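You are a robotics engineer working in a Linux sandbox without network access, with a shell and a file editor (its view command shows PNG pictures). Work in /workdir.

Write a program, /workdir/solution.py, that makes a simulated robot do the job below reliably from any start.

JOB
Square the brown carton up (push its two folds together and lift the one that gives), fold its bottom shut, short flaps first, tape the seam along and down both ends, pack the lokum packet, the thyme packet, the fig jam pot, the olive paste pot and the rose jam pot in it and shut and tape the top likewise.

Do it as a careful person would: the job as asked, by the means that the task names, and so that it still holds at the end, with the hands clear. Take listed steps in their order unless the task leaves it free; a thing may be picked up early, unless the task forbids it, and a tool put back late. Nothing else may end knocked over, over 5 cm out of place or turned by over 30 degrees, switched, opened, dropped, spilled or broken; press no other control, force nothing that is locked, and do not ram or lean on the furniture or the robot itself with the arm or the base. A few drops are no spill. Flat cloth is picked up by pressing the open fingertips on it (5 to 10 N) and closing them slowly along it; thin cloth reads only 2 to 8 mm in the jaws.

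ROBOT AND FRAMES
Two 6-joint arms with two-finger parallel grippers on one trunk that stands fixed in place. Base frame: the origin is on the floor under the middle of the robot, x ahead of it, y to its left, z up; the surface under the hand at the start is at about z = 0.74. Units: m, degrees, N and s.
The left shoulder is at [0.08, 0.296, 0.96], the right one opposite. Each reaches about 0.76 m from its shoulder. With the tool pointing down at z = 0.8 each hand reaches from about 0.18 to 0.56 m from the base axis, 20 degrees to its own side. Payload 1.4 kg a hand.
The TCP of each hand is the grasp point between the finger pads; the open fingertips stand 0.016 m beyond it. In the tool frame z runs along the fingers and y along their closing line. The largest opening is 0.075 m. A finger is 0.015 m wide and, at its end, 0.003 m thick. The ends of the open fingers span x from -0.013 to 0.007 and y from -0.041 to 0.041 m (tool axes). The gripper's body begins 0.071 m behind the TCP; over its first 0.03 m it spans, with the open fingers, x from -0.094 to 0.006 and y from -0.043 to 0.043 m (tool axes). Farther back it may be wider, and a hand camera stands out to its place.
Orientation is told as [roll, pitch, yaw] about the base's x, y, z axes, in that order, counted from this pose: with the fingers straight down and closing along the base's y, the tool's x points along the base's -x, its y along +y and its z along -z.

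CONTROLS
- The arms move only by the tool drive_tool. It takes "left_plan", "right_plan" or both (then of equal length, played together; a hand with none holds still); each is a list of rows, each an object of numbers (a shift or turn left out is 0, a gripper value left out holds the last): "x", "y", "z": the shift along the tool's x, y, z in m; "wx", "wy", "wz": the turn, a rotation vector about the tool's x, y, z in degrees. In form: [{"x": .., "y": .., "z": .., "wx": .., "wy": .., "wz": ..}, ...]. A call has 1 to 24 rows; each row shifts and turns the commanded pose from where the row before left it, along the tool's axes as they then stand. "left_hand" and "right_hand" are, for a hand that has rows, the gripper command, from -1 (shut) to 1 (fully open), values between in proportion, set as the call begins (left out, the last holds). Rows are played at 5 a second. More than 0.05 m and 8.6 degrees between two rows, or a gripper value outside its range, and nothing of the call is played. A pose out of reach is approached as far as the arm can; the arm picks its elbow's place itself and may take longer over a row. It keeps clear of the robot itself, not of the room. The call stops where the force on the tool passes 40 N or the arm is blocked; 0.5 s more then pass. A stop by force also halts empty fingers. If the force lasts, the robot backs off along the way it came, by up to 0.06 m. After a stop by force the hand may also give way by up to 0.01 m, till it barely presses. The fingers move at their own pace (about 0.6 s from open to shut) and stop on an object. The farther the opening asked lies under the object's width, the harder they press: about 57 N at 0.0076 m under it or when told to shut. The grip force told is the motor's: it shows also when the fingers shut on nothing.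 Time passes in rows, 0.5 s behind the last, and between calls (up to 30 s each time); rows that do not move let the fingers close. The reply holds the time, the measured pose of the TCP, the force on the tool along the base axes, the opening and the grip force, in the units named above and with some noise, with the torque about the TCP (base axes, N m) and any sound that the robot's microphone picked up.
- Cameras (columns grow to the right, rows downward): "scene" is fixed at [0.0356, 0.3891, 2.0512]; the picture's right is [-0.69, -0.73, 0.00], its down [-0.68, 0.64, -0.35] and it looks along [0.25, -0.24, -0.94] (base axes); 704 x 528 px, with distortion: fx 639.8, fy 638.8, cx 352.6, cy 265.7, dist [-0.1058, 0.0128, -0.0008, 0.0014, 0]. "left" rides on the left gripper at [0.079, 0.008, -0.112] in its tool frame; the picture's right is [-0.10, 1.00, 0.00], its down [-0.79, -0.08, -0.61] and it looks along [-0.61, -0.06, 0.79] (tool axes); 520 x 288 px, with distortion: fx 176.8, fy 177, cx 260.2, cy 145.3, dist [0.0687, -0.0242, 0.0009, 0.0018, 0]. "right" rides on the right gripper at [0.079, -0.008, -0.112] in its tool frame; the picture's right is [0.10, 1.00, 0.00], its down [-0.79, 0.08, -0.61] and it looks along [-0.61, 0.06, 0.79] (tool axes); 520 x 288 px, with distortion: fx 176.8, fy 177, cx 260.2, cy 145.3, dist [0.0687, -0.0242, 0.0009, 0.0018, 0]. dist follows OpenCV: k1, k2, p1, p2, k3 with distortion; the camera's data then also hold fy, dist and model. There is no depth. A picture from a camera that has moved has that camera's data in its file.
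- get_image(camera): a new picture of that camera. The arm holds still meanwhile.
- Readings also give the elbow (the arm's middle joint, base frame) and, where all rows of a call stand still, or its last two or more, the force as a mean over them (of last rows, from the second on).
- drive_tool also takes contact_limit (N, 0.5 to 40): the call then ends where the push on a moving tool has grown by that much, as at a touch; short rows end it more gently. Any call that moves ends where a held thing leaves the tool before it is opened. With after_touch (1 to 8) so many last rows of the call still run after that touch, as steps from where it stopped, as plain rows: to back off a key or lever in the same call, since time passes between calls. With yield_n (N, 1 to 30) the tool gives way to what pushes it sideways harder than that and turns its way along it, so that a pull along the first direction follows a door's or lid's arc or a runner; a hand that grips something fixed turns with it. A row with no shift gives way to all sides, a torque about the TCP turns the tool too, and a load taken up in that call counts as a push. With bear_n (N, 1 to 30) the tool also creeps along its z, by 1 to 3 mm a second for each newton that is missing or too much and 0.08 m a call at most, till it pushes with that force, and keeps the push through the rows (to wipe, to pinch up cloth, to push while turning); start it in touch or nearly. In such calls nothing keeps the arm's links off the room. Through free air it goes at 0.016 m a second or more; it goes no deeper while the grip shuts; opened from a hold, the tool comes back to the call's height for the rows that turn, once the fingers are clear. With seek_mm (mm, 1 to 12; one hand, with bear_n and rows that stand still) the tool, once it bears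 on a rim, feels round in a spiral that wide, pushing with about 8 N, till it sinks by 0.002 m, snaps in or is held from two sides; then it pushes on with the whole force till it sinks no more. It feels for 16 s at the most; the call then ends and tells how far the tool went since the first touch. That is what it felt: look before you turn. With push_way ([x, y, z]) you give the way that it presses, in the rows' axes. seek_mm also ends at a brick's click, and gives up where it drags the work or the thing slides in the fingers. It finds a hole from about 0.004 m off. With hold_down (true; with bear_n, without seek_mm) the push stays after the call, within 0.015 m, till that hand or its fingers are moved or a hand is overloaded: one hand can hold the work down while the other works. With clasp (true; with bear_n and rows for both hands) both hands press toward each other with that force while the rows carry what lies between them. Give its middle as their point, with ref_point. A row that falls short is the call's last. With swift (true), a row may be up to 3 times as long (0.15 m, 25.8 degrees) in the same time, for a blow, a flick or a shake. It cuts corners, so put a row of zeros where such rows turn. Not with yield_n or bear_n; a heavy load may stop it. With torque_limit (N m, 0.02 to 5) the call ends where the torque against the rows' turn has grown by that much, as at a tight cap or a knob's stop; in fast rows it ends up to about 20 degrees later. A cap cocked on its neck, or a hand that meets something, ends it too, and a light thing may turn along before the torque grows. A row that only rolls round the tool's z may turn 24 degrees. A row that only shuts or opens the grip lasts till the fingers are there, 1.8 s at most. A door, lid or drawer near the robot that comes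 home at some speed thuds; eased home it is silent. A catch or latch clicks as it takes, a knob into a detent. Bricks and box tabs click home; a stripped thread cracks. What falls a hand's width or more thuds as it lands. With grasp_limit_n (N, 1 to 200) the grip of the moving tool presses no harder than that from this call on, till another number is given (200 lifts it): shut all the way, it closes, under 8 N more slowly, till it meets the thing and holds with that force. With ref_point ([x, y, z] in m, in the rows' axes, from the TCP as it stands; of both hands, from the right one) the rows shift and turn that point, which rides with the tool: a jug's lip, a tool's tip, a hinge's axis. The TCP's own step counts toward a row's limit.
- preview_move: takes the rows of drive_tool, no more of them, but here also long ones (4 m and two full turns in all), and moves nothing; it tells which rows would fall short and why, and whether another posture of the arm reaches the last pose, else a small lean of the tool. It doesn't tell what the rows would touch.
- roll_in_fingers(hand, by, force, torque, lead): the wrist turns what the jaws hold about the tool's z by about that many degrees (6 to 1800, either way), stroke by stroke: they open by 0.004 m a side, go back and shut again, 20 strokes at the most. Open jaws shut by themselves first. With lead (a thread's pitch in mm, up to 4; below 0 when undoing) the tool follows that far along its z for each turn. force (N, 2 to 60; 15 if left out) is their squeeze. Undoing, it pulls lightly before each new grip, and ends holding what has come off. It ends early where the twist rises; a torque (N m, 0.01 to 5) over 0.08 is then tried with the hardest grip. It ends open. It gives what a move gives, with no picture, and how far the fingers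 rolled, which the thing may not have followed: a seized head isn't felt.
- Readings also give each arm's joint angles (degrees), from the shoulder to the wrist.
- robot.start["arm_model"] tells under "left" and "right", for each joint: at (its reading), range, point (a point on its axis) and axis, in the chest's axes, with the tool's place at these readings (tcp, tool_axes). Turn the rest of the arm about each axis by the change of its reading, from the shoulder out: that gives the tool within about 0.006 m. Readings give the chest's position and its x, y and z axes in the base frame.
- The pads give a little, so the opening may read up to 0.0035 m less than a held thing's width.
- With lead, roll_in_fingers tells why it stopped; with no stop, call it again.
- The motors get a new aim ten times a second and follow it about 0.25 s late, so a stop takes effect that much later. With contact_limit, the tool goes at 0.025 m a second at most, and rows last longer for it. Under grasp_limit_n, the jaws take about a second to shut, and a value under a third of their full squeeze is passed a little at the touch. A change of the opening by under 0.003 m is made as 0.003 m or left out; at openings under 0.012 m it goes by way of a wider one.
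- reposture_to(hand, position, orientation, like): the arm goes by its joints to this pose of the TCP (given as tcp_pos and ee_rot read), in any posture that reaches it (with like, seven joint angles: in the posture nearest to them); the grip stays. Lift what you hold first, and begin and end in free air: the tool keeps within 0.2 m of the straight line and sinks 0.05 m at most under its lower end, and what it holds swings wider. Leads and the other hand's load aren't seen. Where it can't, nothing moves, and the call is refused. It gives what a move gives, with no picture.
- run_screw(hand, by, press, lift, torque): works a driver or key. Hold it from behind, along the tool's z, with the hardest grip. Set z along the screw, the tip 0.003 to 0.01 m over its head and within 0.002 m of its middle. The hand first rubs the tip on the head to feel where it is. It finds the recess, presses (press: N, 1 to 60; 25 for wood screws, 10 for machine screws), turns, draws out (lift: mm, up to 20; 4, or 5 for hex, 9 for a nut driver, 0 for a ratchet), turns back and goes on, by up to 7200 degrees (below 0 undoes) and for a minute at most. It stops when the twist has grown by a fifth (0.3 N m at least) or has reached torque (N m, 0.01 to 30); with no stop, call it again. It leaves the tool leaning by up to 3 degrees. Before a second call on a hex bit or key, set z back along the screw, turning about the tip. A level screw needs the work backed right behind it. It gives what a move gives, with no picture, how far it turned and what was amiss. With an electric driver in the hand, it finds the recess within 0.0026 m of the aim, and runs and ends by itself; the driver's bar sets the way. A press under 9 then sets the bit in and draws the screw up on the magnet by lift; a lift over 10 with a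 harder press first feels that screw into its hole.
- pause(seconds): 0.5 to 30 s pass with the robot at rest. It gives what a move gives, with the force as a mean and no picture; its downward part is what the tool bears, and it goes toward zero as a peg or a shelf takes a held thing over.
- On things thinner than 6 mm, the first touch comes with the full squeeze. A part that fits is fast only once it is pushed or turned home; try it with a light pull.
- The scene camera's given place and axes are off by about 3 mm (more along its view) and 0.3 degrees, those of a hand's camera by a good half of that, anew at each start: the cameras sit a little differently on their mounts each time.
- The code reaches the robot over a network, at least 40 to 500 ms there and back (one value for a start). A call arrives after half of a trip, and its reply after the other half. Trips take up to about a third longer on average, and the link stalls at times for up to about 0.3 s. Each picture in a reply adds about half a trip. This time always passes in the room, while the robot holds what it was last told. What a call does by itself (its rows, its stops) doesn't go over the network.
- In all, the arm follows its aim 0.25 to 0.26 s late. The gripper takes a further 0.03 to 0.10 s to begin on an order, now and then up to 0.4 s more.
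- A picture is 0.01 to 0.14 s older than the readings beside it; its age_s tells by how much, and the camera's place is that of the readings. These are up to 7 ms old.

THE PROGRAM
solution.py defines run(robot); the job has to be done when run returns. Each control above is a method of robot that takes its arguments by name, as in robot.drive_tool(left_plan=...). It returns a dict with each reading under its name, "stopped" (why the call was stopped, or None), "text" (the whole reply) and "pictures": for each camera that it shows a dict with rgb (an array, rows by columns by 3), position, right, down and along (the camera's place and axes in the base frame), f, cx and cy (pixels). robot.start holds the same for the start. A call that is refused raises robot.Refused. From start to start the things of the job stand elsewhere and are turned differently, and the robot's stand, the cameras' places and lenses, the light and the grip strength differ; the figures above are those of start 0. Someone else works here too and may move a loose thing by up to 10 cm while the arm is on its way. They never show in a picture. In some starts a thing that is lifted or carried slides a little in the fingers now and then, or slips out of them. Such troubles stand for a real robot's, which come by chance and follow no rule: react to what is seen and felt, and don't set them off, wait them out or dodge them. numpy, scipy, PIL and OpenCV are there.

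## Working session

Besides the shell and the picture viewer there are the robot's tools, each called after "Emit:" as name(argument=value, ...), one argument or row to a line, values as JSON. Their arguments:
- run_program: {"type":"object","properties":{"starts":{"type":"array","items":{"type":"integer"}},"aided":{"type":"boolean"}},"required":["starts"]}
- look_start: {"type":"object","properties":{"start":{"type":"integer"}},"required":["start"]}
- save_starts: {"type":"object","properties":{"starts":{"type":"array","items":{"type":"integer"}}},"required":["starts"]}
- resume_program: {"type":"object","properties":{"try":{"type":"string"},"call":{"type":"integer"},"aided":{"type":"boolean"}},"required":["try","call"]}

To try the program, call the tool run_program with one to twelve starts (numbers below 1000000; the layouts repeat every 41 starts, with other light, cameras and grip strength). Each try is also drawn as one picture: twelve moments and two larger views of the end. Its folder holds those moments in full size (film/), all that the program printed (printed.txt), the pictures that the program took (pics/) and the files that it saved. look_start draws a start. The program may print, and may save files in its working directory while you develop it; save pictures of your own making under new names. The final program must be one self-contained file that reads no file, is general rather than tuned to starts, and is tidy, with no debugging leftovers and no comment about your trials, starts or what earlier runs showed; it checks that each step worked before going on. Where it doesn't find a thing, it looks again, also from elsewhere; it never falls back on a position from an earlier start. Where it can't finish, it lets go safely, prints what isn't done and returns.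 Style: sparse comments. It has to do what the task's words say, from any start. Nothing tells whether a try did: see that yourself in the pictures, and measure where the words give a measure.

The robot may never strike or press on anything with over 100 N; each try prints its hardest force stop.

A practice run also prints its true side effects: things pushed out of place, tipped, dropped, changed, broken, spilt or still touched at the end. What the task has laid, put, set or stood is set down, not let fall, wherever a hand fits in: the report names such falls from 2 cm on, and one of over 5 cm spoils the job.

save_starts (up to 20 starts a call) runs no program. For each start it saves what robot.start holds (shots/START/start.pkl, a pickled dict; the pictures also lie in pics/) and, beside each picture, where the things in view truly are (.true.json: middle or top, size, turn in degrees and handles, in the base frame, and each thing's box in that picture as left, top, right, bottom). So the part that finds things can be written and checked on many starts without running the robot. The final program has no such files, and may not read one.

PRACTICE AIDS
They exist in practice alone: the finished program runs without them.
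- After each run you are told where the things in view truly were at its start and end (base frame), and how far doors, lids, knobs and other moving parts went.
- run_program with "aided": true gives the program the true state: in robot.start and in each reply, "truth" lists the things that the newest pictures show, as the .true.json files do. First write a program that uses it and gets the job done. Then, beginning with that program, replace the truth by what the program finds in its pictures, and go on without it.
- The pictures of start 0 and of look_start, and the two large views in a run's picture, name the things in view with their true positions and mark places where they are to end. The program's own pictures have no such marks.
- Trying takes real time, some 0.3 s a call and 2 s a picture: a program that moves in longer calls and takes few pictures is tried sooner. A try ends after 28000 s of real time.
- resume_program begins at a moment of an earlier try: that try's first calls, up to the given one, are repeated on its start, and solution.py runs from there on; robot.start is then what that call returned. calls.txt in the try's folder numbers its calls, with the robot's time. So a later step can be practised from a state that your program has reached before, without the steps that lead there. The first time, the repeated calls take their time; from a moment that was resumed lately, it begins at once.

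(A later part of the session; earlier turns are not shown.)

```bash
cd /workdir && cat work.py && cat devjob.py
```

```text
from room import *

# ---------------------------------------------------------------- moving about and looking round

NOTHING = np.zeros((0, 4))
BENCH = np.array(list(product((0.3, 0.41, 0.52), (-0.22, -0.08, 0.06), (TABLE, TABLE + 0.15))))


def pose_of(aim):
    return aim.pose if isinstance(aim, Aim) else aim


def across(v, way):
    return v - way * (way @ v) / (way @ way + 1e-9)


def lookouts(hand, mount):
    """Postures to look from, with their cameras' places and axes."""
    rng, found = np.random.default_rng(1), []
    while len(found) < 2500:
        R = leaning(rng.uniform(-180, 180), rng.uniform(0, 75)) @ rz(rng.uniform(-180, 180))
        pose = Pose(rng.uniform((0.2, -0.2, 0.8), (0.62, 0.65, 1.1)) * V(1, SIDE[hand], 1), R)
        q, room = solve(hand, pose)
        if room > 12 and q[2] > 45:
            found.append((q, (pose @ mount).p, (pose @ mount).R))
    return [np.array(column) for column in zip(*found)]


def in_sight(places, frames, points):
    """The share of the points that each hand camera shows past its own fingers."""
    x, y, z = np.einsum('cpi,cij->jcp', points - places[:, None], frames)
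    return ((z > 0.08) & (abs(x) < 1.25 * z) & (y > -0.72 * z) & (y < np.where(abs(x) < 0.55 * z, -0.1, 0.65) * z)).mean(1)


class Worker:
    def __init__(self, robot):
        self.robot, self.rig = robot, Rig(robot)
        self.arms, self.left, self.right = self.rig.arms, self.rig.left, self.rig.right
        self.eyes = Eyes(self.rig)
        self.lookouts = {hand: lookouts(hand, self.eyes.mounts[hand]) for hand in SIDE}
        self.held = {hand: NOTHING for hand in SIDE}
        self.things = {'table': [TOP], 'unknown': [(Pose((0.6, 0, TABLE)), V(0.46, 0.9, 0.07)), (Pose((0.83, -0.15, TABLE)), V(0.3, 0.5, 0.3))]}
        self.places, self.homes, self.taken, self.lost = {}, {}, {}, {}
        self.bias, self.led = dict.fromkeys(SIDE, 0), {}
        self.carton, self.or_else = None, []

    def move(self, hand, *aims, **options):
        self.bias[hand] = 0
        self.led.pop(hand, None)
        return self.rig.move(**{hand: list(aims)}, **options)

    def space(self, hand=None, skip=(), more=(), passing=()):
        """What the hand has to keep clear of, the other arm on its way included; without a hand, the room alone."""
        boxes = [*TRUNK, *more] + [box for name, boxes in self.things.items() if name not in skip for box in boxes]
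        boxes += [(on_table(*place), BULK[name]) for name, place in self.places.items() if name not in skip]
        if self.carton and 'carton' not in skip:
            boxes += self.carton.plates()
        others = [np.vstack([self.balls(other, pose_of(aim)) for aim in [self.arms[other].aim, *passing]])
                  for other in SIDE if hand not in (other, None)]
        return Space(boxes, *others)

    def balls(self, hand, pose, width=None):
        arm = self.arms[hand]
        return arm_balls(arm, arm.solve(pose), np.vstack([hand_balls(arm.width if width is None else width), self.held[hand]]))

    def margin(self, hand, aims, width, space):
        """The least of the degrees to the joints' limits and the millimetres to the room, fingertips aside."""
        arm, poses = self.arms[hand], [pose_of(aim) for aim in aims]
        room = min(arm.room(pose) for pose in poses)
        if room < 0:
            return room - 100
        return min(room, min(1000 * np.delete(space.clearance(self.balls(hand, pose, width)), FINGERTIPS).min() + 4 for pose in poses))

    def choose(self, hand, options, aims, width=0, space=None, cost=lambda option: 0, ample=14):
        """The option whose aims the arm reaches best, or None."""
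        space, best = space or self.space(skip=['carton']), (-np.inf, None, None)
        for option in sorted(options, key=cost):
            if ample - cost(option) <= best[0]:
                break
            margin = self.margin(hand, aims(option), width, space)
            best = max(best, (min(margin, ample) - cost(option), margin, option), key=lambda entry: entry[0])
        return best[2] if best[1] >= 0 else None

    def travel(self, hand, goal, width=None, skip=(), margin=0.02):
        arm = self.arms[hand]
        balls = np.vstack([hand_balls(max(arm.width, width or 0)), self.held[hand]])
        grip = {} if width is None else {hand: width}
        for _ in range(3):
            if arm.astray:
                self.rig.anchor(hand)
            way = find_way(arm, arm.solve(arm.aim.pose), arm.solve(pose_of(goal)), self.space(hand, skip), balls, margin)
            if self.move(hand, *map(arm.forward, way), joints=True, speed=0.22, spin=40, grip=grip):
                return
        raise Trouble(f'the {hand} arm is stopped on its way')

    def approach(self, hand, options, aims, width, look, **how):
        """Goes to the first aim of the best option and looks; anew if the thing has been moved meanwhile."""
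        for _ in range(4):
            option = self.choose(hand, options, aims, width, **how)
            if option is None:
                raise Trouble(f'the {hand} hand cannot get there')
            start = pose_of(aims(option)[0])
            self.travel(hand, start, width)
            look()
            if (V(*start.gap(pose_of(aims(option)[0]))) < (0.02, 15)).all():
                return option
        raise Trouble('the thing does not stay in its place')

    def reach(self, hand, pose, within=0.0015, speed=0.06):
        """Gets the fingertips to a pose in free air exactly."""
        self.move(hand, pose, speed=speed, wait=1)
        for _ in range(3):
            if np.linalg.norm(self.arms[hand].tip - pose @ TIP) > within:
                self.rig.settle(hand)

    def follow(self, speed=0.04, drag=0, **ways):
        """Takes the hands through their aims against a drag, and takes out the error across each aim's force."""
        for aims in zip(*ways.values()):
            aims, sent = dict(zip(ways, aims)), {}
            for hand, aim in aims.items():
                step = across(aim.pose @ aim.at - self.led.get(hand, self.arms[hand].aim.pose) @ aim.at, aim.force)
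                sent[hand] = Aim(aim.pose + self.bias[hand], aim.force + drag * step / max(np.linalg.norm(step), 0.005), aim.at)
            self.rig.move(**sent, speed=speed, spin=25)
            for hand, aim in aims.items():
                miss = across(aim.pose @ aim.at - self.arms[hand].pose @ aim.at, aim.force)
                self.led[hand], self.bias[hand] = aim.pose, np.clip(self.bias[hand] + 0.6 * miss, -0.015, 0.015)

    def sweep(self, pushes, angles, force, most, braces={}):
        """Takes each hand through its aims push(angle, force), adding the force that it lacks to keep up. A brace holds the carton in place."""
        def capped(f):
            return f * min(1, most / (np.linalg.norm(f) + 1e-9))

        extra = dict.fromkeys(SIDE, 0)
        for angle in angles:
            aims = {hand: push(angle, force(angle)) for hand, push in pushes.items()}
            for _ in range(3):
                added = {hand: capped(aim.force + extra[hand]) - aim.force for hand, aim in aims.items()}
                counter = -sum(aim.force for aim in aims.values()) * V(0.5, 0.5, 0)
                added.update({hand: capped(counter + extra[hand]) for hand in braces})
                every = {**aims, **braces}
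                self.rig.move(**{hand: Aim(aim.pose, aim.force + added[hand]) for hand, aim in every.items()}, speed=0.07)
                extra = {hand: added[hand] + 0.8 * self.arms[hand].lack() for hand in aims}
                extra.update({hand: added[hand] - counter + 0.8 * self.arms[hand].lack(V(1, 1, 0)) * V(1, 1, 0) for hand in braces})
                self.note('sweep', angle, every)
                lag = sum(np.linalg.norm((aim.pose @ TIP - self.arms[hand].tip) * V(1, 1, hand in aims)) for hand, aim in every.items())
                if lag < 0.007 * len(every):
                    break
            if lag > 0.012 + 0.006 * len(every):
                return False
        return True

    @lru_cache(1)
    def slide_way(self, start, goal, half, skip):
        """Places to slide a thing through, clear of the others."""
        space = self.space(skip=('table', 'carton', *skip))
        outline = box_balls(Pose((0, 0, 0.01)), V(*half[:2], 0.001), 0.012)
        start, goal = V(*start), V(*goal[:2], start[2] + wrap(goal[2] - start[2]))
        ways = []
        for dx, dy, share in product((0, -0.03, 0.03, -0.06, 0.06), (0, -0.03, 0.03, -0.06, 0.06), (0.5, 0.15, 0.85)):
            middle = start + (goal - start) * V(0.5, 0.5, share) + V(dx, dy, 0)
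            way = np.vstack([np.linspace(start, middle, 4), np.linspace(middle, goal, 4)[1:]])
            gaps = [space.clearance(placed(on_table(*place), outline)).min() for place in way]
            ways.append((np.minimum(gaps, 0.01).sum() - 0.05 * np.hypot(dx, dy) - 0.002 * abs(share - 0.5), way))
        return max(ways, key=lambda entry: entry[0])[1]

    def watch(self, hand, points, distance=0.33, unlike=(), facing=Z):
        """Takes the hand to where its camera shows the points and the arm doesn't hide them from above."""
        arm, space = self.arms[hand], self.space(hand)
        joints, places, frames = self.lookouts[hand]
        ways = points.mean(0) - places
        far = np.linalg.norm(ways, axis=1)
        score = (in_sight(places, frames, points) - 3 * abs(far - distance) + 1.5 * np.minimum(-ways @ facing / far, 0.6)
                 - 0.002 * np.abs(joints - arm.joints).max(1) + 1.5 * np.minimum(SIDE[hand] * -ways[:, 1], 0.1))
        for place in unlike:
            score += 3 * np.minimum(np.linalg.norm(places - place, axis=1), 0.2)
        best = (-np.inf, None)
        for k in np.argsort(-score):
            if score[k] < best[0]:
                break
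            balls = arm_balls(arm, joints[k], hand_balls(0))
            if space.clearance(balls).min() > 0.05:
                best = max(best, (score[k] - self.hidden(balls, points), k))
        self.travel(hand, arm.forward(joints[best[1]]), 0)

    def camera_place(self, hand):
        return self.eyes.place(hand, self.arms[hand].joints).p

    def views(self, *cameras):
        return [self.eyes.view(camera) for camera in cameras or ('scene', 'left', 'right')]

    def hidden(self, balls, points):
        """The share of the points that the balls hide from the scene camera."""
        rays = (points - self.eyes.scene.p) / np.linalg.norm(points - self.eyes.scene.p, axis=1, keepdims=True)
        return (np.linalg.norm(np.cross((balls[:, :3] - self.eyes.scene.p)[:, None], rays), axis=2) < balls[:, 3:] + 0.015).any(0).mean()

    def park(self, hand):
        """Takes the hand aside, where the arm hides the work least."""
        swings = SIDE[hand] * V(55, 75, 95, 115)
        poses = [Pose(self.arms[hand].foot + rz(swing) @ V(0.3, 0, 0.04), leaning(swing, 15)) for swing in swings]
        costs = [self.hidden(self.balls(hand, pose, 0), BENCH) for pose in poses] + 0.003 * abs(swings)
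        self.travel(hand, poses[np.argmin(costs)], None if hand in self.taken else 0, margin=0.03)

    def tour(self, hand, marks, count=12):
        """Views of the marks from postures as unlike as can be."""
        arm, space = self.arms[hand], self.space(hand)
        joints, places, frames = self.lookouts[hand]
        share = [in_sight(places, frames, points) for points in marks]
        good = np.argsort(np.maximum(np.linalg.norm(places - marks[0].mean(0), axis=1), 0.55) - np.minimum(share[0], 0.5), kind='stable')[:400]
        good = [k for k in good if space.clearance(arm_balls(arm, joints[k], hand_balls(0))).min() > 0.05]
        chosen, apart = [], np.full(len(good), 200.0)
        for _ in range(count):
            chosen.append(good[np.argmax(apart * (1 + share[0][good] + share[1][good]))])
            apart = np.minimum(apart, np.linalg.norm((joints[good] - joints[chosen[-1]]) * V(1, 1, 1, 1, 1, 0.6), axis=1))
        views = []
        while chosen:
            chosen.sort(key=lambda k: -np.abs(joints[k] - arm.joints).max())
            self.travel(hand, arm.forward(joints[chosen.pop()]), 0, margin=0.035)
            views += self.views(hand)
        self.park(hand)
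        return views

    def survey(self):
        """Finds the arms' errors. Gives the views that this took."""
        for hand in SIDE:
            self.park(hand)
        views = self.views()
        self.eyes.learn_wood(views)
        leaflet = find_leaflet(views[:1], find_front(views[:1]))
        if leaflet is not None:
            self.things['unknown'][1:] = leaflet_boxes(leaflet)
        board = on_table(*(V(0.66, -0.15, 0) if leaflet is None else leaflet))
        marks = [board @ np.array([[x, y, 1.8 * x] for x in (0.02, 0.11) for y in (-0.15, 0, 0.15)]),
                 board @ np.array([[x, y, 0] for x in (-0.3, -0.12) for y in (-0.15, 0.15)])]
        for hand in SIDE:
            views += self.tour(hand, marks)
        self.eyes.learn_wood(views)
        matches = match_features(views)
        self.eyes.calibrate(views, matches, (0.1, 0.07, 0.05, 0.03, 0.02, 0.015, 0.01, 0.007))
        self.eyes.calibrate(views, matches, (0.012, 0.009, 0.006, 0.005, 0.004, 0.004), find_flat(views))
        for arm in self.arms.values():
            arm.rebase()
        return views

    def seek(self, what, hand, finder, middle, views=None):
        """What the finder makes of the views; where that is nothing, of wider ones from other places."""
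        views = views or self.views('scene', hand)
        for radius in (0.1, 0.14, 0.18, None):
            found = finder(views)
            if found is not None:
                return found
            if radius is None:
                raise Trouble(f'the {what} is not to be seen')
            self.watch(hand, ring(V(*middle[:2], TABLE), radius, 0.03), 0.25 + radius, [self.camera_place(hand)])
            views = self.views('scene', hand)

    def locate(self, name, hand, views=None, middle=None, radius=0.14):
        middle = self.places[name] if middle is None else middle
        place = self.seek(name, hand, lambda views: find_thing(views, name, near(middle, radius)), middle, views)
        if name in self.places and name != 'tape gun':
            place[2] += 180 * round((self.places[name][2] - place[2]) / 180)
        self.places[name] = place

    def see(self, *cameras, loose=()):
        """Finds the carton anew, from where the hands are."""
        found = find_carton(self.views(*cameras), [self.carton, *self.or_else], loose)
        if found is None:
            raise Trouble('the carton is not as expected')
        self.carton, self.or_else = found, []
from harness import *
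import carton_old as O, inspect
def who(): return '/'.join(f.function for f in inspect.stack(0)[::-1] if f.filename.endswith(('steps.py','table.py')) and f.function[0]!='<')
def true_carton(job,pred,fresh=None):
    T={k[13:]:t for k,t in job.robot.truth.items() if k.startswith('brown carton') and (fresh is None or t['n']>=fresh)}
    c=job.old; pts={}
    for k,t in T.items():
        w=k.split()
        if not w: pts['front']=t['centre']
        elif w[-1]=='wall': pts[w[0]]=t['centre']; c.angle=180-t['now'] if w[0]=='back' else t['now']
        elif w[-1]=='flap': pts[w[0],w[1]]=t['centre']; c.flaps[w[0],w[1]]=t['now']
    if len(pts)<3: return None
    P=O.Carton(Pose(),c.angle,c.flaps).plates(); A=np.array([P[k][0].p for k in pts]); B=np.array(list(pts.values()))
    R=Rotation.align_vectors(B-B.mean(0),A-A.mean(0))[0].as_matrix(); c.pose=Pose(B.mean(0)-R@A.mean(0),R); s=R[2,1]
    job.tilt=np.degrees(np.arccos(min(1,abs(s if abs(s)>.7 else R[2,2])))); job.high=c.pose.p[2]
    if abs(s)<.7 and abs(R[2,0])>.7:
        job.tilt=np.degrees(np.arccos(abs(R[2,0]))); return Carton('tipped',[*c.pose.p[:2],pred.place[2]+wrap(heading(R[:,1])-90-pred.place[2],180),c.angle,90,90,90,90])
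    if abs(s)<.7: return Carton('lying',[*c.pose.p[:2],pred.place[2]+wrap(heading(R[:,1])-pred.place[2]),c.angle,0,0,0,0])
    end='top' if s>0 else 'bottom'
    new=Carton('sealed' if s>0 else 'open',[*c.pose.p[:2],pred.place[2]+wrap(heading(R[:,0])+90-pred.place[2],180),180-c.angle if s>0 else c.angle,0,0,0,0])
    P=c.plates(); return new.but(**{w:c.flaps[min(O.WALLS,key=lambda o:np.linalg.norm((P[o][0].p-new.hinge(w).p)[:2])),end] for w in WALLS})
def cs(c): return '-' if c is None else f"{c.stance[0]}{xyw(c.place)} {c.angle:.0f}"+('' if c.stance=='lying' else ' '+','.join(f'{a:.0f}' for a in c.flaps.values()))
def true_place(job,name):
    t=job.robot.truth.get({'tray':'cream gift tray','tape gun':'red tape gun'}.get(name,name))
    return t and 'centre' in t and (V(*t['centre'][:2],t['yaw']),t['n'])
_choose=Worker.choose
def choose(s,hand,options,aims,width=0,space=None,**k):
    r=_choose(s,hand,options,aims,width,space,**k)
    if r is None and inspect.stack(0)[1].function=='approach':
        space=space or s.space(skip=['carton']); o=max(options,key=lambda o:s.margin(hand,aims(o),width,space)); out=[]
        for a in aims(o):
            c=space.clearance(s.balls(hand,pose_of(a),width)); c[FINGERTIPS]=9; out.append((round(s.arms[hand].room(pose_of(a))),mm(c.min()),int(c.argmin())))
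        w=min(aims(o),key=lambda a:s.arms[hand].room(pose_of(a))); msg=f'choose {o} {out} {s.arms[hand].solve(pose_of(w)).round()}'; log(msg)
        if isinstance(s,Dry): print('  ',msg)
    return r
def cmd_gap(s):
    B={h:arm_balls(Arm(h),solve(h,a.sent)[0],hand_balls(a.width)) for h,a in s.arms.items()}
    return mm(Space([(Pose((9,9,9)),V(0,0,0))],B['left']).clearance(B['right']).min())
Worker.choose=choose
class Dev(Job):
    crutch=False
    def __init__(s,robot):
        super().__init__(robot); s.old=O.Carton(Pose())
    def see(s,*cameras,loose=()):
        pred=s.carton; n0=s.robot.n+1; views=s.views(*cameras); true=true_carton(s,pred,n0)
        found=find_carton(views,[pred,*s.or_else],loose); SEES.append(dict(ns=[v.n for v in views],pred=(pred.stance,pred.state),true=true and (true.stance,true.state),loose=loose,who=who(),or_else=[(c.stance,c.state) for c in s.or_else]))
        if found is None:
            log('see BAD none',who().split('/')[-1],cs(true),'pred',cs(pred))
            if not (s.crutch and true): raise Trouble('the carton is not as expected')
        s.carton,s.or_else=found or true,[]
        if true is None: return log('see',who().split('/')[-1],cs(s.carton),'no truth')
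        d=s.carton.state-true.state; bad=np.hypot(*d[:2])>.012 or (abs(d[2:])*(np.minimum(s.carton.state,true.state)[2:]<V(999,999,999,78,999,78))>V(4,7,11,14,11,14)).any() or true.stance!=s.carton.stance
        log('see',who().split('/')[-1],cs(true),'err',mm(d[:2]),d[2:4].round(),'BAD '+cs(s.carton) if bad else '',f'tilt {s.tilt:.0f}' if s.tilt>3 else '')
        if bad and s.crutch:
            s.carton=true
    def recover(s):
        super().recover(); log('recovered',cs(s.carton),'true',s.carton and cs(true_carton(s,s.carton,s.robot.n-12)))
    def approach(s,hand,options,*a,**k):
        r=super().approach(hand,options,*a,**k)
        if len(options)>1: log('opt',who().split('/')[-1],np.round(r,2).tolist())
        return r
    def locate(s,name,hand,*a,**k):
        super().locate(name,hand,*a,**k); t=true_place(s,name)
        if t:
            d=s.places[name]-t[0]; d[2]=0 if 'pot' in name else wrap(d[2],360 if 'gun' in name else 180); bad=np.hypot(*d[:2])>.015 or abs(d[2])>8
            log('loc',name[:5],xyw(t[0]),'err',xyw(d),'BAD' if bad else '','' if t[1]>=s.robot.n-1 else 'old')
            if bad and s.crutch and t[1]>=s.robot.n-1: s.places[name]=t[0]
        else: log('loc',name[:5],xyw(s.places[name]))
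    def follow(s,speed=.04,drag=0,**ways):
        if not (len(s.held['right']) and 'right' in ways): return super().follow(speed,drag,**ways)
        for a in ways['right']:
            super().follow(speed,drag,right=[a]); F=s.carton.frame.inv()
            log('roll',mm(F@a.pose@a.at)[1:],mm(F@s.right.pose@a.at),mm(F.R@s.bias['right'])[1:],(F.R@s.right.aim.force).round(1)[1:],s.rig.reply['text'].count('rip')-s.rig.reply['text'].count('grip'))
    def note(s,*w):
        if w[0]=='sweep':
            F=s.carton.frame.inv()
            return log('swp',w[1],*[f"{h[0]}{mm(F.R@(s.arms[h].tip-a.pose@TIP))}{(F.R@s.arms[h].aim.force).round().astype(int).tolist()}".replace(' ','') for h,a in w[2].items()],'gap',cmd_gap(s))
        if w[0]=='trouble':
            s.views('scene','left','right'); finish()
            return log('RETRY',w[1],'/'.join(f'{f.name}:{f.lineno}' for f in traceback.extract_tb(w[1].__traceback__)[1:]),cs(true_carton(s,s.carton,s.robot.n-2)),[(k,mm(t['centre']),t.get('yaw'),t.get('tilt')) for k,t in s.robot.truth.items() if k.endswith(tuple(v[0] for v in s.taken.values())) and 'centre' in t])
        if w[0]=='chosen': return log(*w)
        if w[0]=='tips':
            F=s.carton.frame.inv(); s.views('scene'); c=true_carton(s,s.carton,s.robot.n)
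            return log('tips',w[1],*[f"{h[0]}{mm(F@a.pose@a.aim.at)}{(F.R@a.felt).round(1).tolist()}".replace(' ','') for h,a in s.arms.items()],cs(c)[:18],round(s.tilt),mm(s.high-TABLE))
        w=[round(1000*float(x),1) if isinstance(x,float) else x for x in w]
        if w[0] in('put','left'):
            s.views('left'); t=s.robot.truth.get(w[1]); w+=[mm(s.carton.frame.inv()@t['centre']),t.get('tilt'),'tip',mm(s.carton.frame.inv()@s.left.pose@HOLD)] if t and 'centre' in t else []
        elif w[0].startswith('gun'):
            s.views('scene','right'); t=s.robot.truth.get('red tape gun'); F=s.carton.frame.inv(); G=s.right.pose@TAPING_GRIP.inv()
            w+=['roller',mm(F@G@ROLLER),'off',t and mm(F.R@(t['centre']-G.p)),cs(true_carton(s,s.carton,s.robot.n-1))]
        elif w[0] in('crease','hanging'):
            s.views('scene'); w+=[cs(true_carton(s,s.carton,s.robot.n)),round(s.tilt)]
        log('note',*w)
class Dry(Job):
    def __init__(s,robot):
        super().__init__(robot)
        for a in s.arms.values(): a.calibrate(np.r_[0,.5,0,3,0,-1,np.zeros(2),.008,np.zeros(8)]); a.restart()
    def see(s,*a,**k): pass
    def locate(s,*a,**k): pass
    def pin(s): super().pin(); return True
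STEPS=['look_round','clear_tray','square_up','fold_bottom_shorts','fold_longs','tape','turn_over','pack','fold_top_shorts','fold_longs','tape','put_back']
def play(robot,last=11,cls=Dev):
    resume,first=None,0
    if robot.start['time']>1:
        def gap(f):
            j=pickle.load(open(f,'rb'))[0]
            return max(abs(j.arms[h].q-np.delete(robot.start[h+'_joint angles'],2)).max() for h in SIDE)
        f=min(sorted(glob.glob('/workdir/runs/0[5-9]*/state_[0-9]*.pkl')+glob.glob('/workdir/runs/[1-9]*/state_[0-9]*.pkl'))[::-1][:150],key=gap); assert gap(f)<1.5,(f,gap(f))
        k=f.split('state_')[1][:-4]; resume,first=(f.split('/')[-2],k),int(k)+1
    job=begin(robot,cls,resume); job.or_else=[]; job.taken={}; job.lost={}
    if resume: job.plan_spots()
    job.robot.job=job
    if resume: VIEWS[:]=[None]*40
    def go():
        for k in range(first,last+1):
            job.do(getattr(job,STEPS[k]))
            if k==0:
                for sh,v in zip(SHOTS,VIEWS): sh['pose']=v.pose
                VIEWS[:]=[None]*40; v=None
                log('front',mm(job.front),'rear',mm(job.rear),'flat',xyw(job.carton.place),cs(true_carton(job,job.carton)))
            if cls is Dev: checkpoint(job,k)
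            finish()
    guarded(go)
```

```bash
cd /workdir && cat table.py && cat lq.sh && cat dry.py
```

```text
from work import *

# ---------------------------------------------------------------- setting the table in order

ROLLER = V(0.142, -0.057, 0)
GUN_BALLS = np.array([[x, -0.023, 0, 0.019] for x in np.linspace(-0.14, -0.02, 6)]
                     + [[0.037 + 0.03 * cosd(a), 0.003 + 0.03 * sind(a), 0, 0.034] for a in range(0, 360, 60)]
                     + [[0.13, -0.047, -0.012, 0.022], [0.13, -0.047, 0.012, 0.022], [0.1, -0.04, 0, 0.03]])
HOLD = V(-0.003, 0, 0.006)
FLAT, FLAT_SPOTS = (0.122, 0.172), list(product((0, -0.04, 0.04), (0, -0.05, 0.05)))


def gun_grip(along, lean, flip):
    """The tool in the gun's axes; with a flip of 1 its camera faces the roller."""
    return tip_at(V(along, -0.023, -0.018), axes(V(sind(lean), 0, -cosd(lean)), x=flip * X))


TAPING_GRIP = gun_grip(-0.045, 15, 1)


def back(pose, by):
    return pose @ Pose((0, 0, -by))


def carried(place, start, goal):
    """Where a place gets to on a thing that goes from start to goal."""
    return place_of(on_table(*goal) @ on_table(*start).inv() @ on_table(*place))


def good_grips(name, place):
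    """The ways to take a good, as azimuth and lean; a packet's azimuth counts from its length."""
    radial = heading(place[:2] - V(0.06, 0.3))
    return list(product(radial + np.arange(-105, 106, 15) if GOODS[name][2] else (0, 180), range(0, 36, 5)))


def good_grip(name, place, azimuth, lean):
    """Packets are taken beyond their middle, so that the hand stays clear of the carton's near wall."""
    _, half, is_round = GOODS[name]
    azimuth += place[2] * (not is_round)
    point = standing_good(name, place).p + (half[2] - 0.011) * Z + 0.018 * (not is_round) * rz(azimuth)[:, 0]
    return tip_at(point, leaning(azimuth, lean), HOLD)


class Tidier(Worker):
    def look_round(self):
        views = self.survey()
        self.front = find_front(views)
        leaflet = self.seek('leaflet', 'right', lambda views: find_leaflet(views, self.front), V(self.front + 0.42, -0.15), views)
        self.things['unknown'][1:], self.things['leaflet'] = [], leaflet_boxes(leaflet)
        self.rear = leaflet[0] + (leaflet[1] + 0.08) * np.tan(np.radians(leaflet[2]))
        self.carton = flat_carton(self.seek('carton', 'right', find_flat, V(self.front + 0.2, -0.2), views))
        self.locate('tape gun', 'right', views, V(self.front + 0.25, -0.55), 0.27)
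        self.locate('lokum packet', 'left', views, V(self.front + 0.28, 0.2), 0.36)
        self.ground = chart(views + self.find_goods(self.places['lokum packet'], GOODS, views), 'wood', 0)
        for place, half in [(self.carton.place, V(0.12, 0.17)), *((place, BULK[name]) for name, place in self.places.items())]:
            self.ground[(abs(on_table(*place).inv() @ GRID)[..., :2] < half[:2] + 0.012).all(-1)] = 1
        del self.things['unknown']
        self.plan_spots()

    def find_goods(self, middle, names, views=()):
        """Finds the tray and these goods on it. Gives the new views that this took."""
        self.watch('left', ring(V(*middle[:2], TABLE), 0.15, 0.03), 0.36)
        close = self.views('scene', 'left')
        self.locate('tray', 'left', [*views, *close], middle, 0.12)
        for name in names:
            self.locate(name, 'left', close, self.places['tray'], 0.13)
        return close

    def on_tray(self):
        frame = on_table(*self.places['tray']).inv()
        return [name for name in GOODS if name in self.places and (abs(frame @ V(*self.places[name][:2], TABLE)) < TRAY).all()]

    def plan_spots(self):
        self.flat_spot = V(min(self.rear - 0.125, max(0.44, self.front + 0.155)), -0.09, 0)
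        self.fold_spot = V(max(self.front + 0.09, 0.41), -0.12, 0)
        x, y, *turns = (np.interp(self.rear, (0.51, 0.55, 0.6), values) for values in (
            (0.38, 0.418, 0.422), (-0.065, -0.08, -0.08), (45, 55, 56), (39, 46, 48), (63, 58, 58)))
        self.tape_spots = {'open': V(x, y, turns[0]), 'sealed': V(x, y, turns[1])}
        self.turn_spot = V(x + 0.003, -0.11, turns[2])
        x = max(self.front + 0.075, 0.37)
        y = 0.3 - np.sqrt(0.467 ** 2 - (x - 0.06) ** 2)
        self.pack_spot = V(x, y, heading(V(x - 0.06, y - 0.3)) + 90)

    def spots(self, name, turns, skip=(), more=()):
        """Places for a thing on the bare table, clear of the others and of the work on the carton; the nearest first."""
        here, half = self.places[name], BULK[name]
        work = [(on_table(*self.flat_spot), V(0.135, 0.19, 0.1)), (on_table(*self.tape_spots['sealed']), V(0.09, 0.16, 0.1)),
                (on_table(*self.pack_spot), V(0.085, 0.115, 0.1))]
        others, work = self.space(skip=('table', name, *skip)), Space([*work, *more])
        footprint = box_balls(Pose((0, 0, 0.01)), V(*half[:2], 0.001), 0.012)
        shifts = np.arange(-0.3, 0.31, 0.02)
        for shift in sorted(product(shifts, shifts, turns), key=lambda d: np.hypot(d[0], d[1]) + 0.0006 * abs(d[2])):
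            balls = placed(on_table(*here + shift), footprint)
            if lookup(self.ground, (balls[None, :, 1::-1] - GRID[0, 0, 1::-1]) / CELL).clip(-0.5, 0.5).mean() > 0.36:
                if work.clearance(balls).min() > -0.004 and others.clearance(balls).min() > 0.002:
                    yield here + shift

    def lift(self, hand, name, balls, height):
        arm = self.arms[hand]
        self.homes.setdefault(name, self.places[name])
        self.taken[hand], self.held[hand], arm.carries = (name, self.places.pop(name), arm.aim.pose), balls, arm.width
        self.move(hand, arm.aim.pose + height * Z, speed=0.08)

    def put_down(self, hand):
        """Puts what the hand carries back where it took it."""
        arm, (name, place, pose) = self.arms[hand], self.taken[hand]
        self.travel(hand, pose + 0.08 * Z, skip=['tray'])
        self.move(hand, pose + 0.012 * Z, speed=0.1)
        self.move(hand, pose, speed=0.03)
        self.unload(hand)
        self.places[name] = place
        self.move(hand, pose - 0.002 * Z, speed=0.03)
        self.rig.jaws(hand, max(0.06, arm.width + 0.02))
        self.move(hand, pose + 0.07 * Z)

    def unload(self, hand):
        self.arms[hand].load, self.arms[hand].carries, self.held[hand] = None, 0, NOTHING
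        return self.taken.pop(hand)[0]

    def slide(self, hand, name, goal, grips, grip, width, least, along=()):
        """Pinches a loose thing and slides it to a place, with the things along that stand on it."""
        def aims(option):
            way = self.slide_way(tuple(self.places[name]), tuple(goal), tuple(BULK[name]), (name, *along))
            poses = [on_table(*place) @ grip(*option) for place in way]
            return [poses[0] + 0.06 * Z, *poses, poses[-1] + 0.06 * Z]

        def look():
            before = self.places[name]
            self.locate(name, hand)
            for other in along:
                self.places[other] = carried(self.places[other], before, self.places[name])

        for attempt in range(5):
            miss = self.places[name] - goal
            if np.hypot(*miss[:2]) < 0.018 and abs(wrap(miss[2])) < 7:
                return
            if attempt == 4:
                raise Trouble(f'the {name} does not get to its place')
            way = aims(self.approach(hand, grips(), aims, width, look, space=self.space(hand, (name, *along)), cost=lambda option: 0.1 * abs(option[1])))
            self.reach(hand, way[1] + 0.02 * Z)
            self.reach(hand, way[1], speed=0.04)
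            start = self.places[name]
            self.homes.setdefault(name, start)
            if self.rig.jaws(hand, 0, 40) > least:
                hold = self.arms[hand].pose
                with suppress(Slipped):
                    self.follow(0.08, **{hand: [Aim(pose, 0.5 * Z) for pose in way[2:-1] + way[-2:-1]]})
                    self.move(hand, way[-2] + self.bias[hand] / 2)
                end = place_of(self.arms[hand].pose @ hold.inv() @ on_table(*start))
                for other in (name, *along):
                    self.places[other] = carried(self.places[other], start, end)
            self.rig.jaws(hand, width)
            self.move(hand, self.arms[hand].aim.pose + 0.06 * Z, speed=0.1)
            look()

    def slide_gun(self, goal):
        grips = list(product((-0.05, -0.08, -0.11), (10, 25, 35, 45), (-1, 1)))
        self.slide('right', 'tape gun', goal, lambda: grips, lambda *way: Pose(0.029 * Z) @ gun_grip(*way), 0.06, 0.015)

    def slide_tray(self, goal):
        def grip(wall, lean, along, flip):
            return Pose(R=rz(wall)) @ tip_at(V(TRAY[wall % 180 // 90] - 0.002, along, 0.006), rx(lean) @ rz(90 * flip) @ DOWN)

        def grips():
            frame, goods = on_table(*self.places['tray']), Space([TOP] + [(on_table(*self.places[name]), BULK[name]) for name in inside])
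            ways = [(wall, lean, along * (TRAY[1 - wall % 180 // 90] - 0.025), flip) for wall in range(0, 360, 90)
                    for lean in range(-45, 46, 15) for along in (0, -0.5, 0.5, -1, 1) for flip in (1, -1)]
            return [way for way in ways if np.delete(goods.clearance(placed(frame @ grip(*way), hand_balls(0.024))), FINGERTIPS).min() > -0.003
                    and all(np.linalg.norm((frame @ grip(*way)).p[:2] - self.places[name][:2]) > 0.045 for name in inside)]

        inside = self.on_tray()
        self.slide('left', 'tray', goal, grips, grip, 0.024, 0.0008, inside)

    def clear_tray(self):
        """Brings the goods within reach and the tray out of the way, also of the left camera when the carton is turned over."""
        def in_reach(place, most):
            goods = {name: carried(self.places[name], self.places['tray'], place) for name in self.on_tray()}
            return all(any(self.left.room(good_grip(name, at, *way)) > 8 for way in good_grips(name, at) if way[1] == most - 10 * (not GOODS[name][2]))
                       for name, at in goods.items())

        camera = [(on_table(*spot) @ Pose((0.2, 0.085, 0)), V(0.035, 0.045, 0.1)) for spot in (self.turn_spot, self.tape_spots['open'])]
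        for count in (2, 1, 0):
            for place in self.spots('tray', range(-90, 91, 15), self.on_tray(), camera[:count]):
                if in_reach(place, 30):
                    return self.slide_tray(place)
        raise Trouble('there is no room for the tray')

    def drag(self, goal, height, spots, half):
        """Drags the carton along, without turning it, with the open fingertips pressed on it."""
        def aims(option):
            x, y, roll, lean = option
            way = self.slide_way(tuple(self.carton.place), (*goal[:2], self.carton.place[2]), half, ())
            poses = [on_table(*place) @ tip_at(V(x, y, height), leaning(roll, lean)) for place in way]
            return [poses[0] + 0.07 * Z, *poses, poses[-1] + 0.05 * Z]

        options = [(*spot, roll, lean) for spot in spots for roll in range(0, 360, 30) for lean in (0, 15, 30)]
        for attempt in range(6):
            if np.hypot(*(self.carton.place - goal)[:2]) < 0.012 + 0.003 * attempt:
                return
            way = aims(self.approach('right', options, aims, 0.075, lambda: self.see('scene', 'right'),
                                     cost=lambda option: 100 * np.hypot(*option[:2]) + 0.15 * option[3]))
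            self.move('right', way[1] + 0.012 * Z, speed=0.1)
            self.move('right', way[1], Aim(way[1], -8 * Z), speed=0.04, wait=1)
            touch = self.right.tip
            self.follow(0.07, 2.5, right=[Aim(pose, -8 * Z) for pose in way[2:-1] + way[-2:-1]])
            self.carton = self.carton.but(self.carton.place + (self.right.tip - touch) * V(1, 1, 0))
            self.move('right', Aim(self.right.pose, -4 * Z), self.right.pose + 0.07 * Z, speed=0.1)
            self.see('scene', 'right')
        raise Trouble('the carton does not get to its place')

    def spin_flat(self, goal):
        """Slides and turns the flat carton under the fingertips of both hands."""
        def aims(hand, option):
            way = self.slide_way(tuple(self.carton.place), tuple(goal), FLAT, ())
            point = rz(-way[:, 2].mean()) @ V(0, 0.095 * SIDE[hand], 0.009)
            poses = [tip_at(on_table(*place) @ point, leaning(*option)) for place in way]
            return [poses[0] + 0.06 * Z, *poses, poses[-1] + 0.05 * Z]

        chosen = {}
        self.park('right')
        for hand in SIDE:
            options = list(product(-SIDE[hand] * np.arange(10, 91, 20), (10, 20, 30, 40)))
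            space = self.space(hand, ['carton'], passing=aims('left', chosen['left']) if chosen else ())
            chosen[hand] = self.approach(hand, options, partial(aims, hand), 0, lambda: self.see('scene', hand), space=space,
                                         cost=lambda option: 0.2 * option[1] - 0.03 * abs(option[0]) + 3)
        ways = {hand: aims(hand, option) for hand, option in chosen.items()}
        self.rig.move(**{hand: way[1] + 0.012 * Z for hand, way in ways.items()}, speed=0.1)
        self.rig.move(**{hand: [way[1], Aim(way[1], -6 * Z)] for hand, way in ways.items()}, speed=0.04, wait=1)
        self.follow(0.07, 2.5, **{hand: [Aim(pose, -6 * Z) for pose in way[2:-1] + way[-2:-1]] for hand, way in ways.items()})
        self.rig.move(**{hand: [Aim(arm.pose, -3 * Z), arm.pose + 0.06 * Z] for hand, arm in self.arms.items()}, speed=0.1)
        self.carton = self.carton.but(goal)
        self.see()

    def place_flat(self):
        """Brings the flat carton to its spot; one that lies askew is turned where there is room for that."""
        def worth(shift):
            gaps = [space.clearance(placed(on_table(*(self.flat_spot + shift)[:2], yaw), outline)).min() for yaw in np.linspace(yaws, 0, 7)]
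            return min(*gaps, 0.008) - 0.1 * np.linalg.norm(shift)

        space, outline = self.space(skip=('table', 'carton')), box_balls(Pose((0, 0, 0.01)), V(*FLAT, 0.001), 0.012)
        for _ in range(8):
            yaws = wrap(self.carton.place[2])
            spot = self.flat_spot + max((V(x, y, 0) for x in np.arange(0, -0.11, -0.02) for y in (0, -0.02, -0.04)), key=worth)
            if abs(yaws) < 7:
                self.park('left')
                return self.drag(self.flat_spot, 0.008, FLAT_SPOTS, FLAT)
            if np.hypot(*(self.carton.place - spot)[:2]) > 0.04:
                self.park('left')
                self.drag(spot, 0.008, FLAT_SPOTS, FLAT)
            self.spin_flat(V(*spot[:2], self.carton.place[2] - 50 * np.sign(yaws)) if abs(yaws) > 60 else self.flat_spot + V(0, 0, self.carton.place[2] - yaws))
        raise Trouble('the flat carton does not turn')
#!/bin/bash
# lq.sh run [tail]: only what went wrong, then the last lines
for d in runs/$1*; do echo "--- $d $(grep -E '==' $d/log.txt | awk '{printf "%s:%s ",$3,substr($1,2)}') $(grep -E '==' $d/log.txt | tail -1 | cut -d' ' -f4-)"
grep -E 'BAD|STOP|REFUSED|TXT|choose|RETRY' $d/log.txt | grep -v -E 'heard: (rip|snap)(, (rip|snap))*$' | sed 's/err \[/[/; s/  */ /g' | cut -c1-${W:-130} | head -${N:-12}
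if grep -q -E 'EXC|GAVE' $d/log.txt; then echo ...; grep -v -e '^    ' -e Traceback -e '^$' -e ' roll ' -e '  w ' -e 'harness.py' -e 'devjob.py' -e 'heard: rip$' $d/log.txt | tail -${2:-8} | sed 's/err \[/[/; s/  */ /g; s/ File "\/workdir\// /; s/", line / /' | cut -c1-${W:-130}; fi; done
import sys,os; sys.path.insert(0,'/workdir'); sys.path.insert(0,'/workdir/t')
from devjob import *
import dev, lay
WIDTH=dict(bend_long=.0025,stand_up=.0025,take_flap=.0025,slide_tray=.002,slide_gun=.022,take_gun=.022,pack_good=.044)
class Fake:
    class Refused(Exception): pass
    def __init__(s,st=34):
        s.start=dev.load(st); s.t=0; s.job=None; s.seen={}
        s.cmd={h:Pose(s.start[h+'_tcp_pos'],Rotation.from_euler('xyz',s.start[h+'_ee_rot'],degrees=True).as_matrix()@DOWN) for h in SIDE}; s.w={h:.075 for h in SIDE}
    def rep(s):
        r={'stopped':None,'text':'','pictures':{},'time':s.t}
        for h in SIDE:
            q,m=solve(h,s.cmd[h]); a=s.job.arms[h]
            r[h+'_tcp_pos']=s.cmd[h].p; r[h+'_ee_rot']=Rotation.from_matrix(s.cmd[h].R@DOWN).as_euler('xyz',degrees=True)
            r[h+'_joint angles']=list(np.insert(q,2,0)); r[h+'_gripper_width']=s.w[h]; r[h+'_ft_force']=[0,0,0]; r[h+'_grip_force']=9
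        return r
    def say(s,kind,*a):
        key=(kind,who()); s.seen[key]=min(s.seen.get(key,(999,)),(a[0],*map(str,a[1:])))
    def drive_tool(s,**a):
        for h in SIDE:
            for r in a.get(h+'_plan',[]): s.cmd[h]=s.cmd[h]@Pose([r.get(k,0) for k in 'xyz'],turn([r.get('w'+k,0) for k in 'xyz']))
            if h+'_hand' in a:
                s.w[h]=(a[h+'_hand']+1)*.0375
                if s.w[h]==0 and 'grasp_limit_n' in a: s.w[h]=next((WIDTH[k] for k in who().split('/')[::-1] if k in WIDTH),0)
        s.t+=.7+.2*len(a.get('left_plan') or a.get('right_plan'))
        return s.rep()
    def reposture_to(s,**a): return s.rep()
    def pause(s,seconds): s.t+=seconds; return s.rep()
_move=Rig.move
def move(g,left=None,right=None,**k):
    f=g.robot.r; job=f.job
    ways={h:(w if isinstance(w,list) else [w]) for h,w in (('left',left),('right',right)) if w is not None}
    for i in range(len(next(iter(ways.values())))):
        P={h:pose_of(ways[h][i]) if h in ways else g.arms[h].aim.pose for h in SIDE}; B={h:job.balls(h,P[h],k.get('grip',{}).get(h)) for h in SIDE}
        d=Space([(Pose((9,9,9)),V(0,0,0))],B['left']).clearance(B['right']).min()
        if d<.008: f.say('ARMS',mm(d))
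        for h in ways:
            r=g.arms[h].room(P[h])
            if r<4: f.say('TIGHT'+h[0],round(r),g.arms[h].solve(P[h]).round(),mm(job.carton.frame.inv()@P[h]@TIP),xyw(job.carton.place))
            for nm,bx in (('TRUNK',TRUNK),('LEAF',job.things['leaflet'])):
                d=Space(bx).clearance(B[h])
                if d.min()<.006: f.say(nm+h[0],mm(d.min()),d.argmin(),mm(B[h][d.argmin(),:3]),mm(job.carton.frame.inv()@P[h]@TIP))
    out=_move(g,left,right,**k)
    for h in ways:
        a=g.arms[h]; a.q=a.wanted.copy(); a.lag*=0
    return out
Dry.check_tape=lambda s:True; Dry.find_goods=lambda *a:[]
def setup(i):
    if '_' in str(i):
        f=Fake(34); job=begin(f,Dry); f.job=job; old=restore(i,'0')[0]
        for k in 'front rear things carton places homes ground'.split(): setattr(job,k,getattr(old,k))
        job.eyes.scene=old.eyes.scene; job.plan_spots(); return job
    i=int(i)
    f=Fake(i); job=begin(f,Dry); f.job=job; l=lay.L[i]; F,goods=lay.layout(i); c=dev.truth(i).get('brown carton')
    job.front=job_front=float(np.clip(l['table'][0],.15,.32)) if l['table'][0]<.4 else l['leaflet'][0]-.42
    lf=l['leaflet'] if l['leaflet'][1]<0 else V(.68,-.17,0); gun=l['gun'] if l['gun'][1]<0 and abs(wrap(l['gun'][2]))<40 else V(job.front+.27,lf[1]-.35,10); gun[2]=wrap(gun[2])
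    flat=V(*(V(*c['centre'])+rz(c['yaw'])@V(.07,0,0))[:2],wrap(c['yaw']+90)) if c else V(job.front+.2,lf[1]-.03,-100)
    job.things={'table':[TOP],'leaflet':leaflet_boxes(lf)}; job.rear=lf[0]+(lf[1]+.08)*np.tan(np.radians(lf[2]))
    job.carton=flat_carton(flat); job.places={'tape gun':gun,'tray':place_of(F),**{k:place_of(p) for k,p in goods.items()}}; job.homes={}
    job.ground=np.float32((GRID[...,0]>job.front)&(GRID[...,1]<max(lf[1]+.61,.3))&(GRID[...,1]>lf[1]-.62))*2-1
    job.plan_spots(); return job
def flush(job):
    for k,v in job.robot.r.seen.items(): print('  ',*k,*v)
    job.robot.r.seen.clear()
if __name__=='__main__':
    Rig.move=move; os.makedirs('/tmp/dry',exist_ok=True); os.chdir('/tmp/dry'); open('log.txt','w')
    for i in sys.argv[2:]:
        job=setup(i); print('layout',i,'front',mm(job.front),'rear',mm(job.rear))
        for h in SIDE: job.park(h)
        for k in [int(c,16) for c in sys.argv[1]]:
            t=time.time(); before=job.places['tray']
            try: getattr(job,STEPS[k])()
            except Trouble as e: flush(job); print('  TROUBLE',STEPS[k],e,[f.name for f in traceback.extract_tb(e.__traceback__)][1:]); break
            flush(job)
            if k==1 and before is not job.places['tray']: print('   tray',xyw(before),xyw(job.places['tray']))
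            if time.time()-t>12: print('   slow',STEPS[k],round(time.time()-t))
        print('   time',round(job.robot.t))
```

```bash
cd /workdir && sed -i 's/(45, 55, 56), (39, 46, 48), (63, 58, 58)/(45, 55, 56), (39, 45, 46), (63, 58, 58)/' table.py && OMP_NUM_THREADS=1 timeout 500 python dry.py 123456789ab 075_start8 075_start14 075_start0 2>&1 | cut -c1-170; cat stub.py; cat harness.py
```

```text
layout 075_start8 front 130 rear 522
   tray (385 195 19.2) (366 235 19.2)
   TRUNKl square_up/open_flat/pin 6 17 [195, -77, 902] [-111, 66, 3]
   TRUNKl square_up/open_flat 6 17 [195, -77, 902] [-111, 36, 3]
   TRUNKr square_up/stand_up -3 14 [162, -50, 902] [-136, -40, 114]
   TRUNKr tape/run_tape -19 43 [24, 31, 1050] [18, 289, 264]
   LEAFr tape/run_tape -5 27 [547, -249, 861] [18, -200, 224]
   ARMS tape/run_tape -1
   TRUNKr tape/run_tape -13 12 [154, 126, 895] [41, 257, 139]
   time 1064
layout 075_start14 front 318 rear 754
   tray (536 3 89.2) (516 224 164.2)
   TRUNKr tape/run_tape -5 17 [35, 3, 1037] [18, 289, 260]
   TRUNKr tape/run_tape -11 12 [147, 90, 897] [26, 271, 158]
   time 1100
layout 075_start0 front 170 rear 582
   tray (426 308 67.9) (427 308 52.9)
   TRUNKr tape/run_tape -6 17 [34, 6, 1037] [18, 289, 261]
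   LEAFr tape/run_tape 0 27 [591, -246, 861] [18, -200, 224]
   TRUNKr tape/run_tape -11 12 [146, 91, 897] [26, 271, 158]
   time 1043
import sys; sys.path.insert(0,'/workdir')
from devjob import *
def run(robot): play(robot)
import resource, pickle, glob, time, traceback, re, os
from steps import *
np.set_printoptions(precision=3,suppress=True,linewidth=200)
class Tap:
    """counts calls, logs stops and sounds, keeps the truth"""
    def __init__(s,r): s.r=r; s.n=0; s.start=r.start; s.Refused=r.Refused; s.truth={}; s.t=0; s.note(r.start)
    def note(s,out):
        s.t=out.get('time',s.t)
        for t in out.get('truth',[]): s.truth[t['name']]=dict(t,n=s.n)
    def __getattr__(s,k):
        if k.startswith('__'): raise AttributeError(k)
        f=getattr(s.r,k)
        def g(**a):
            try: out=f(**a)
            except s.Refused as e: log('REFUSED',k,str(e)[:200]); raise
            s.n+=1; s.note(out)
            if s.__dict__.get('job') and k=='drive_tool':
                for h in s.job.taken: log('  w',h[0],out[h+'_gripper_width'],out[h+'_grip_force'],mm(out[h+'_tcp_pos']),len(a.get(h+'_plan',[])))
            if out.get('stopped'): log('  STOP',out['stopped'][:130])
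            ex=[l for l in out.get('text','').split('\n') if l and not l.startswith(('time','left_','right_','chest','left joints','right joints','truth','stopped','stops so','picture','scene','left:','right:'))]
            if ex and k!='get_image': log('  TXT',' | '.join(ex)[:200])
            return out
        return g
TAP=[None]
def log(*a):
    with open('log.txt','a') as f: print(f'#{TAP[0].n}',*a,file=f)
def mm(v): return np.round(np.asarray(v)*1000).astype(int).tolist()
def xyw(x): return None if x is None else '(%.0f %.0f %.1f)'%tuple(np.asarray(x)*V(1000,1000,1))
SHOTS=[]; SEES=[]; VIEWS=[]
_view=Eyes.view
def view(self,camera,picture=None):
    v=_view(self,camera,picture); tap=TAP[0]
    if tap:
        if len(VIEWS)<40: VIEWS.append(v)
        v.n=tap.n; SHOTS.append(dict(n=tap.n,camera=camera,pose=v.pose,joints=v.joints,wood=dict(self.wood),f=v.f,centre=v.centre,lens=v.lens,
            balls=np.vstack([arm_balls(a,a.joints,hand_balls(a.width)) for a in self.rig.arms.values()]),truth={k:t for k,t in tap.truth.items() if t['n']==tap.n}))
    return v
Eyes.view=view
def load_views(run,ns=None):
    d=sorted(glob.glob(f'/workdir/runs/{run}*'))[-1]; out=[]
    S=pickle.load(open(d+'/shots.pkl','rb')); F=sorted(glob.glob(d+'/pics/*.png'),key=lambda f:int(os.path.basename(f).split('_')[0]))[-len(S):]
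    for s,f in zip(S,F):
        assert s['camera'] in f,(s['n'],f)
        if ns is not None and s['n'] not in ns: continue
        rgb=cv2.imread(f)[...,::-1].copy()
        v=View(s['camera'],dict(rgb=rgb,f=s['f'][0],fy=s['f'][1],cx=s['centre'][0],cy=s['centre'][1],dist=s['lens']),s['pose'],s['balls'],s['wood']); v.joints,v.n,v.truth=s['joints'],s['n'],s['truth']; out.append(v)
    return out
def checkpoint(job,name):
    tap=job.robot; job.robot=job.rig.robot=None; reply,job.rig.reply=job.rig.reply,None; lk,job.lookouts=job.lookouts,None
    pickle.dump((job,tap.n,tap.truth),open(f'state_{name}.pkl','wb')); job.robot=job.rig.robot=tap; job.rig.reply=reply; job.lookouts=lk
    log(f'== {name} t={tap.t:.0f} cpu={time.process_time():.0f} real={time.time()-T0:.0f} rss={resource.getrusage(0).ru_maxrss//1024}')
def restore(run,name):
    return pickle.load(open(sorted(glob.glob(f'/workdir/runs/{run}*'))[-1]+f'/state_{name}.pkl','rb'))
T0=time.time()
def begin(robot,cls,resume=None):
    tap=TAP[0]=Tap(robot)
    if not resume: return cls(tap)
    job,tap.n,tap.truth=restore(*resume); job.__class__=cls; job.robot=job.rig.robot=tap; job.rig.reply=robot.start
    job.lookouts={hand:lookouts(hand,job.eyes.mounts[hand]) for hand in SIDE}
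    return job
def finish(): pickle.dump(SHOTS,open('shots.pkl','wb')); pickle.dump(SEES,open('sees.pkl','wb'))
def guarded(f):
    try: f()
    except Exception as e: log('EXC',traceback.format_exc()[-900:]); print('EXC',repr(e)[:100])
    finish()
```

```bash
cd /workdir && cp stub.py solution.py && (pgrep -f mem.log >/dev/null && echo monitor ok)
```

```text
(no output)
```

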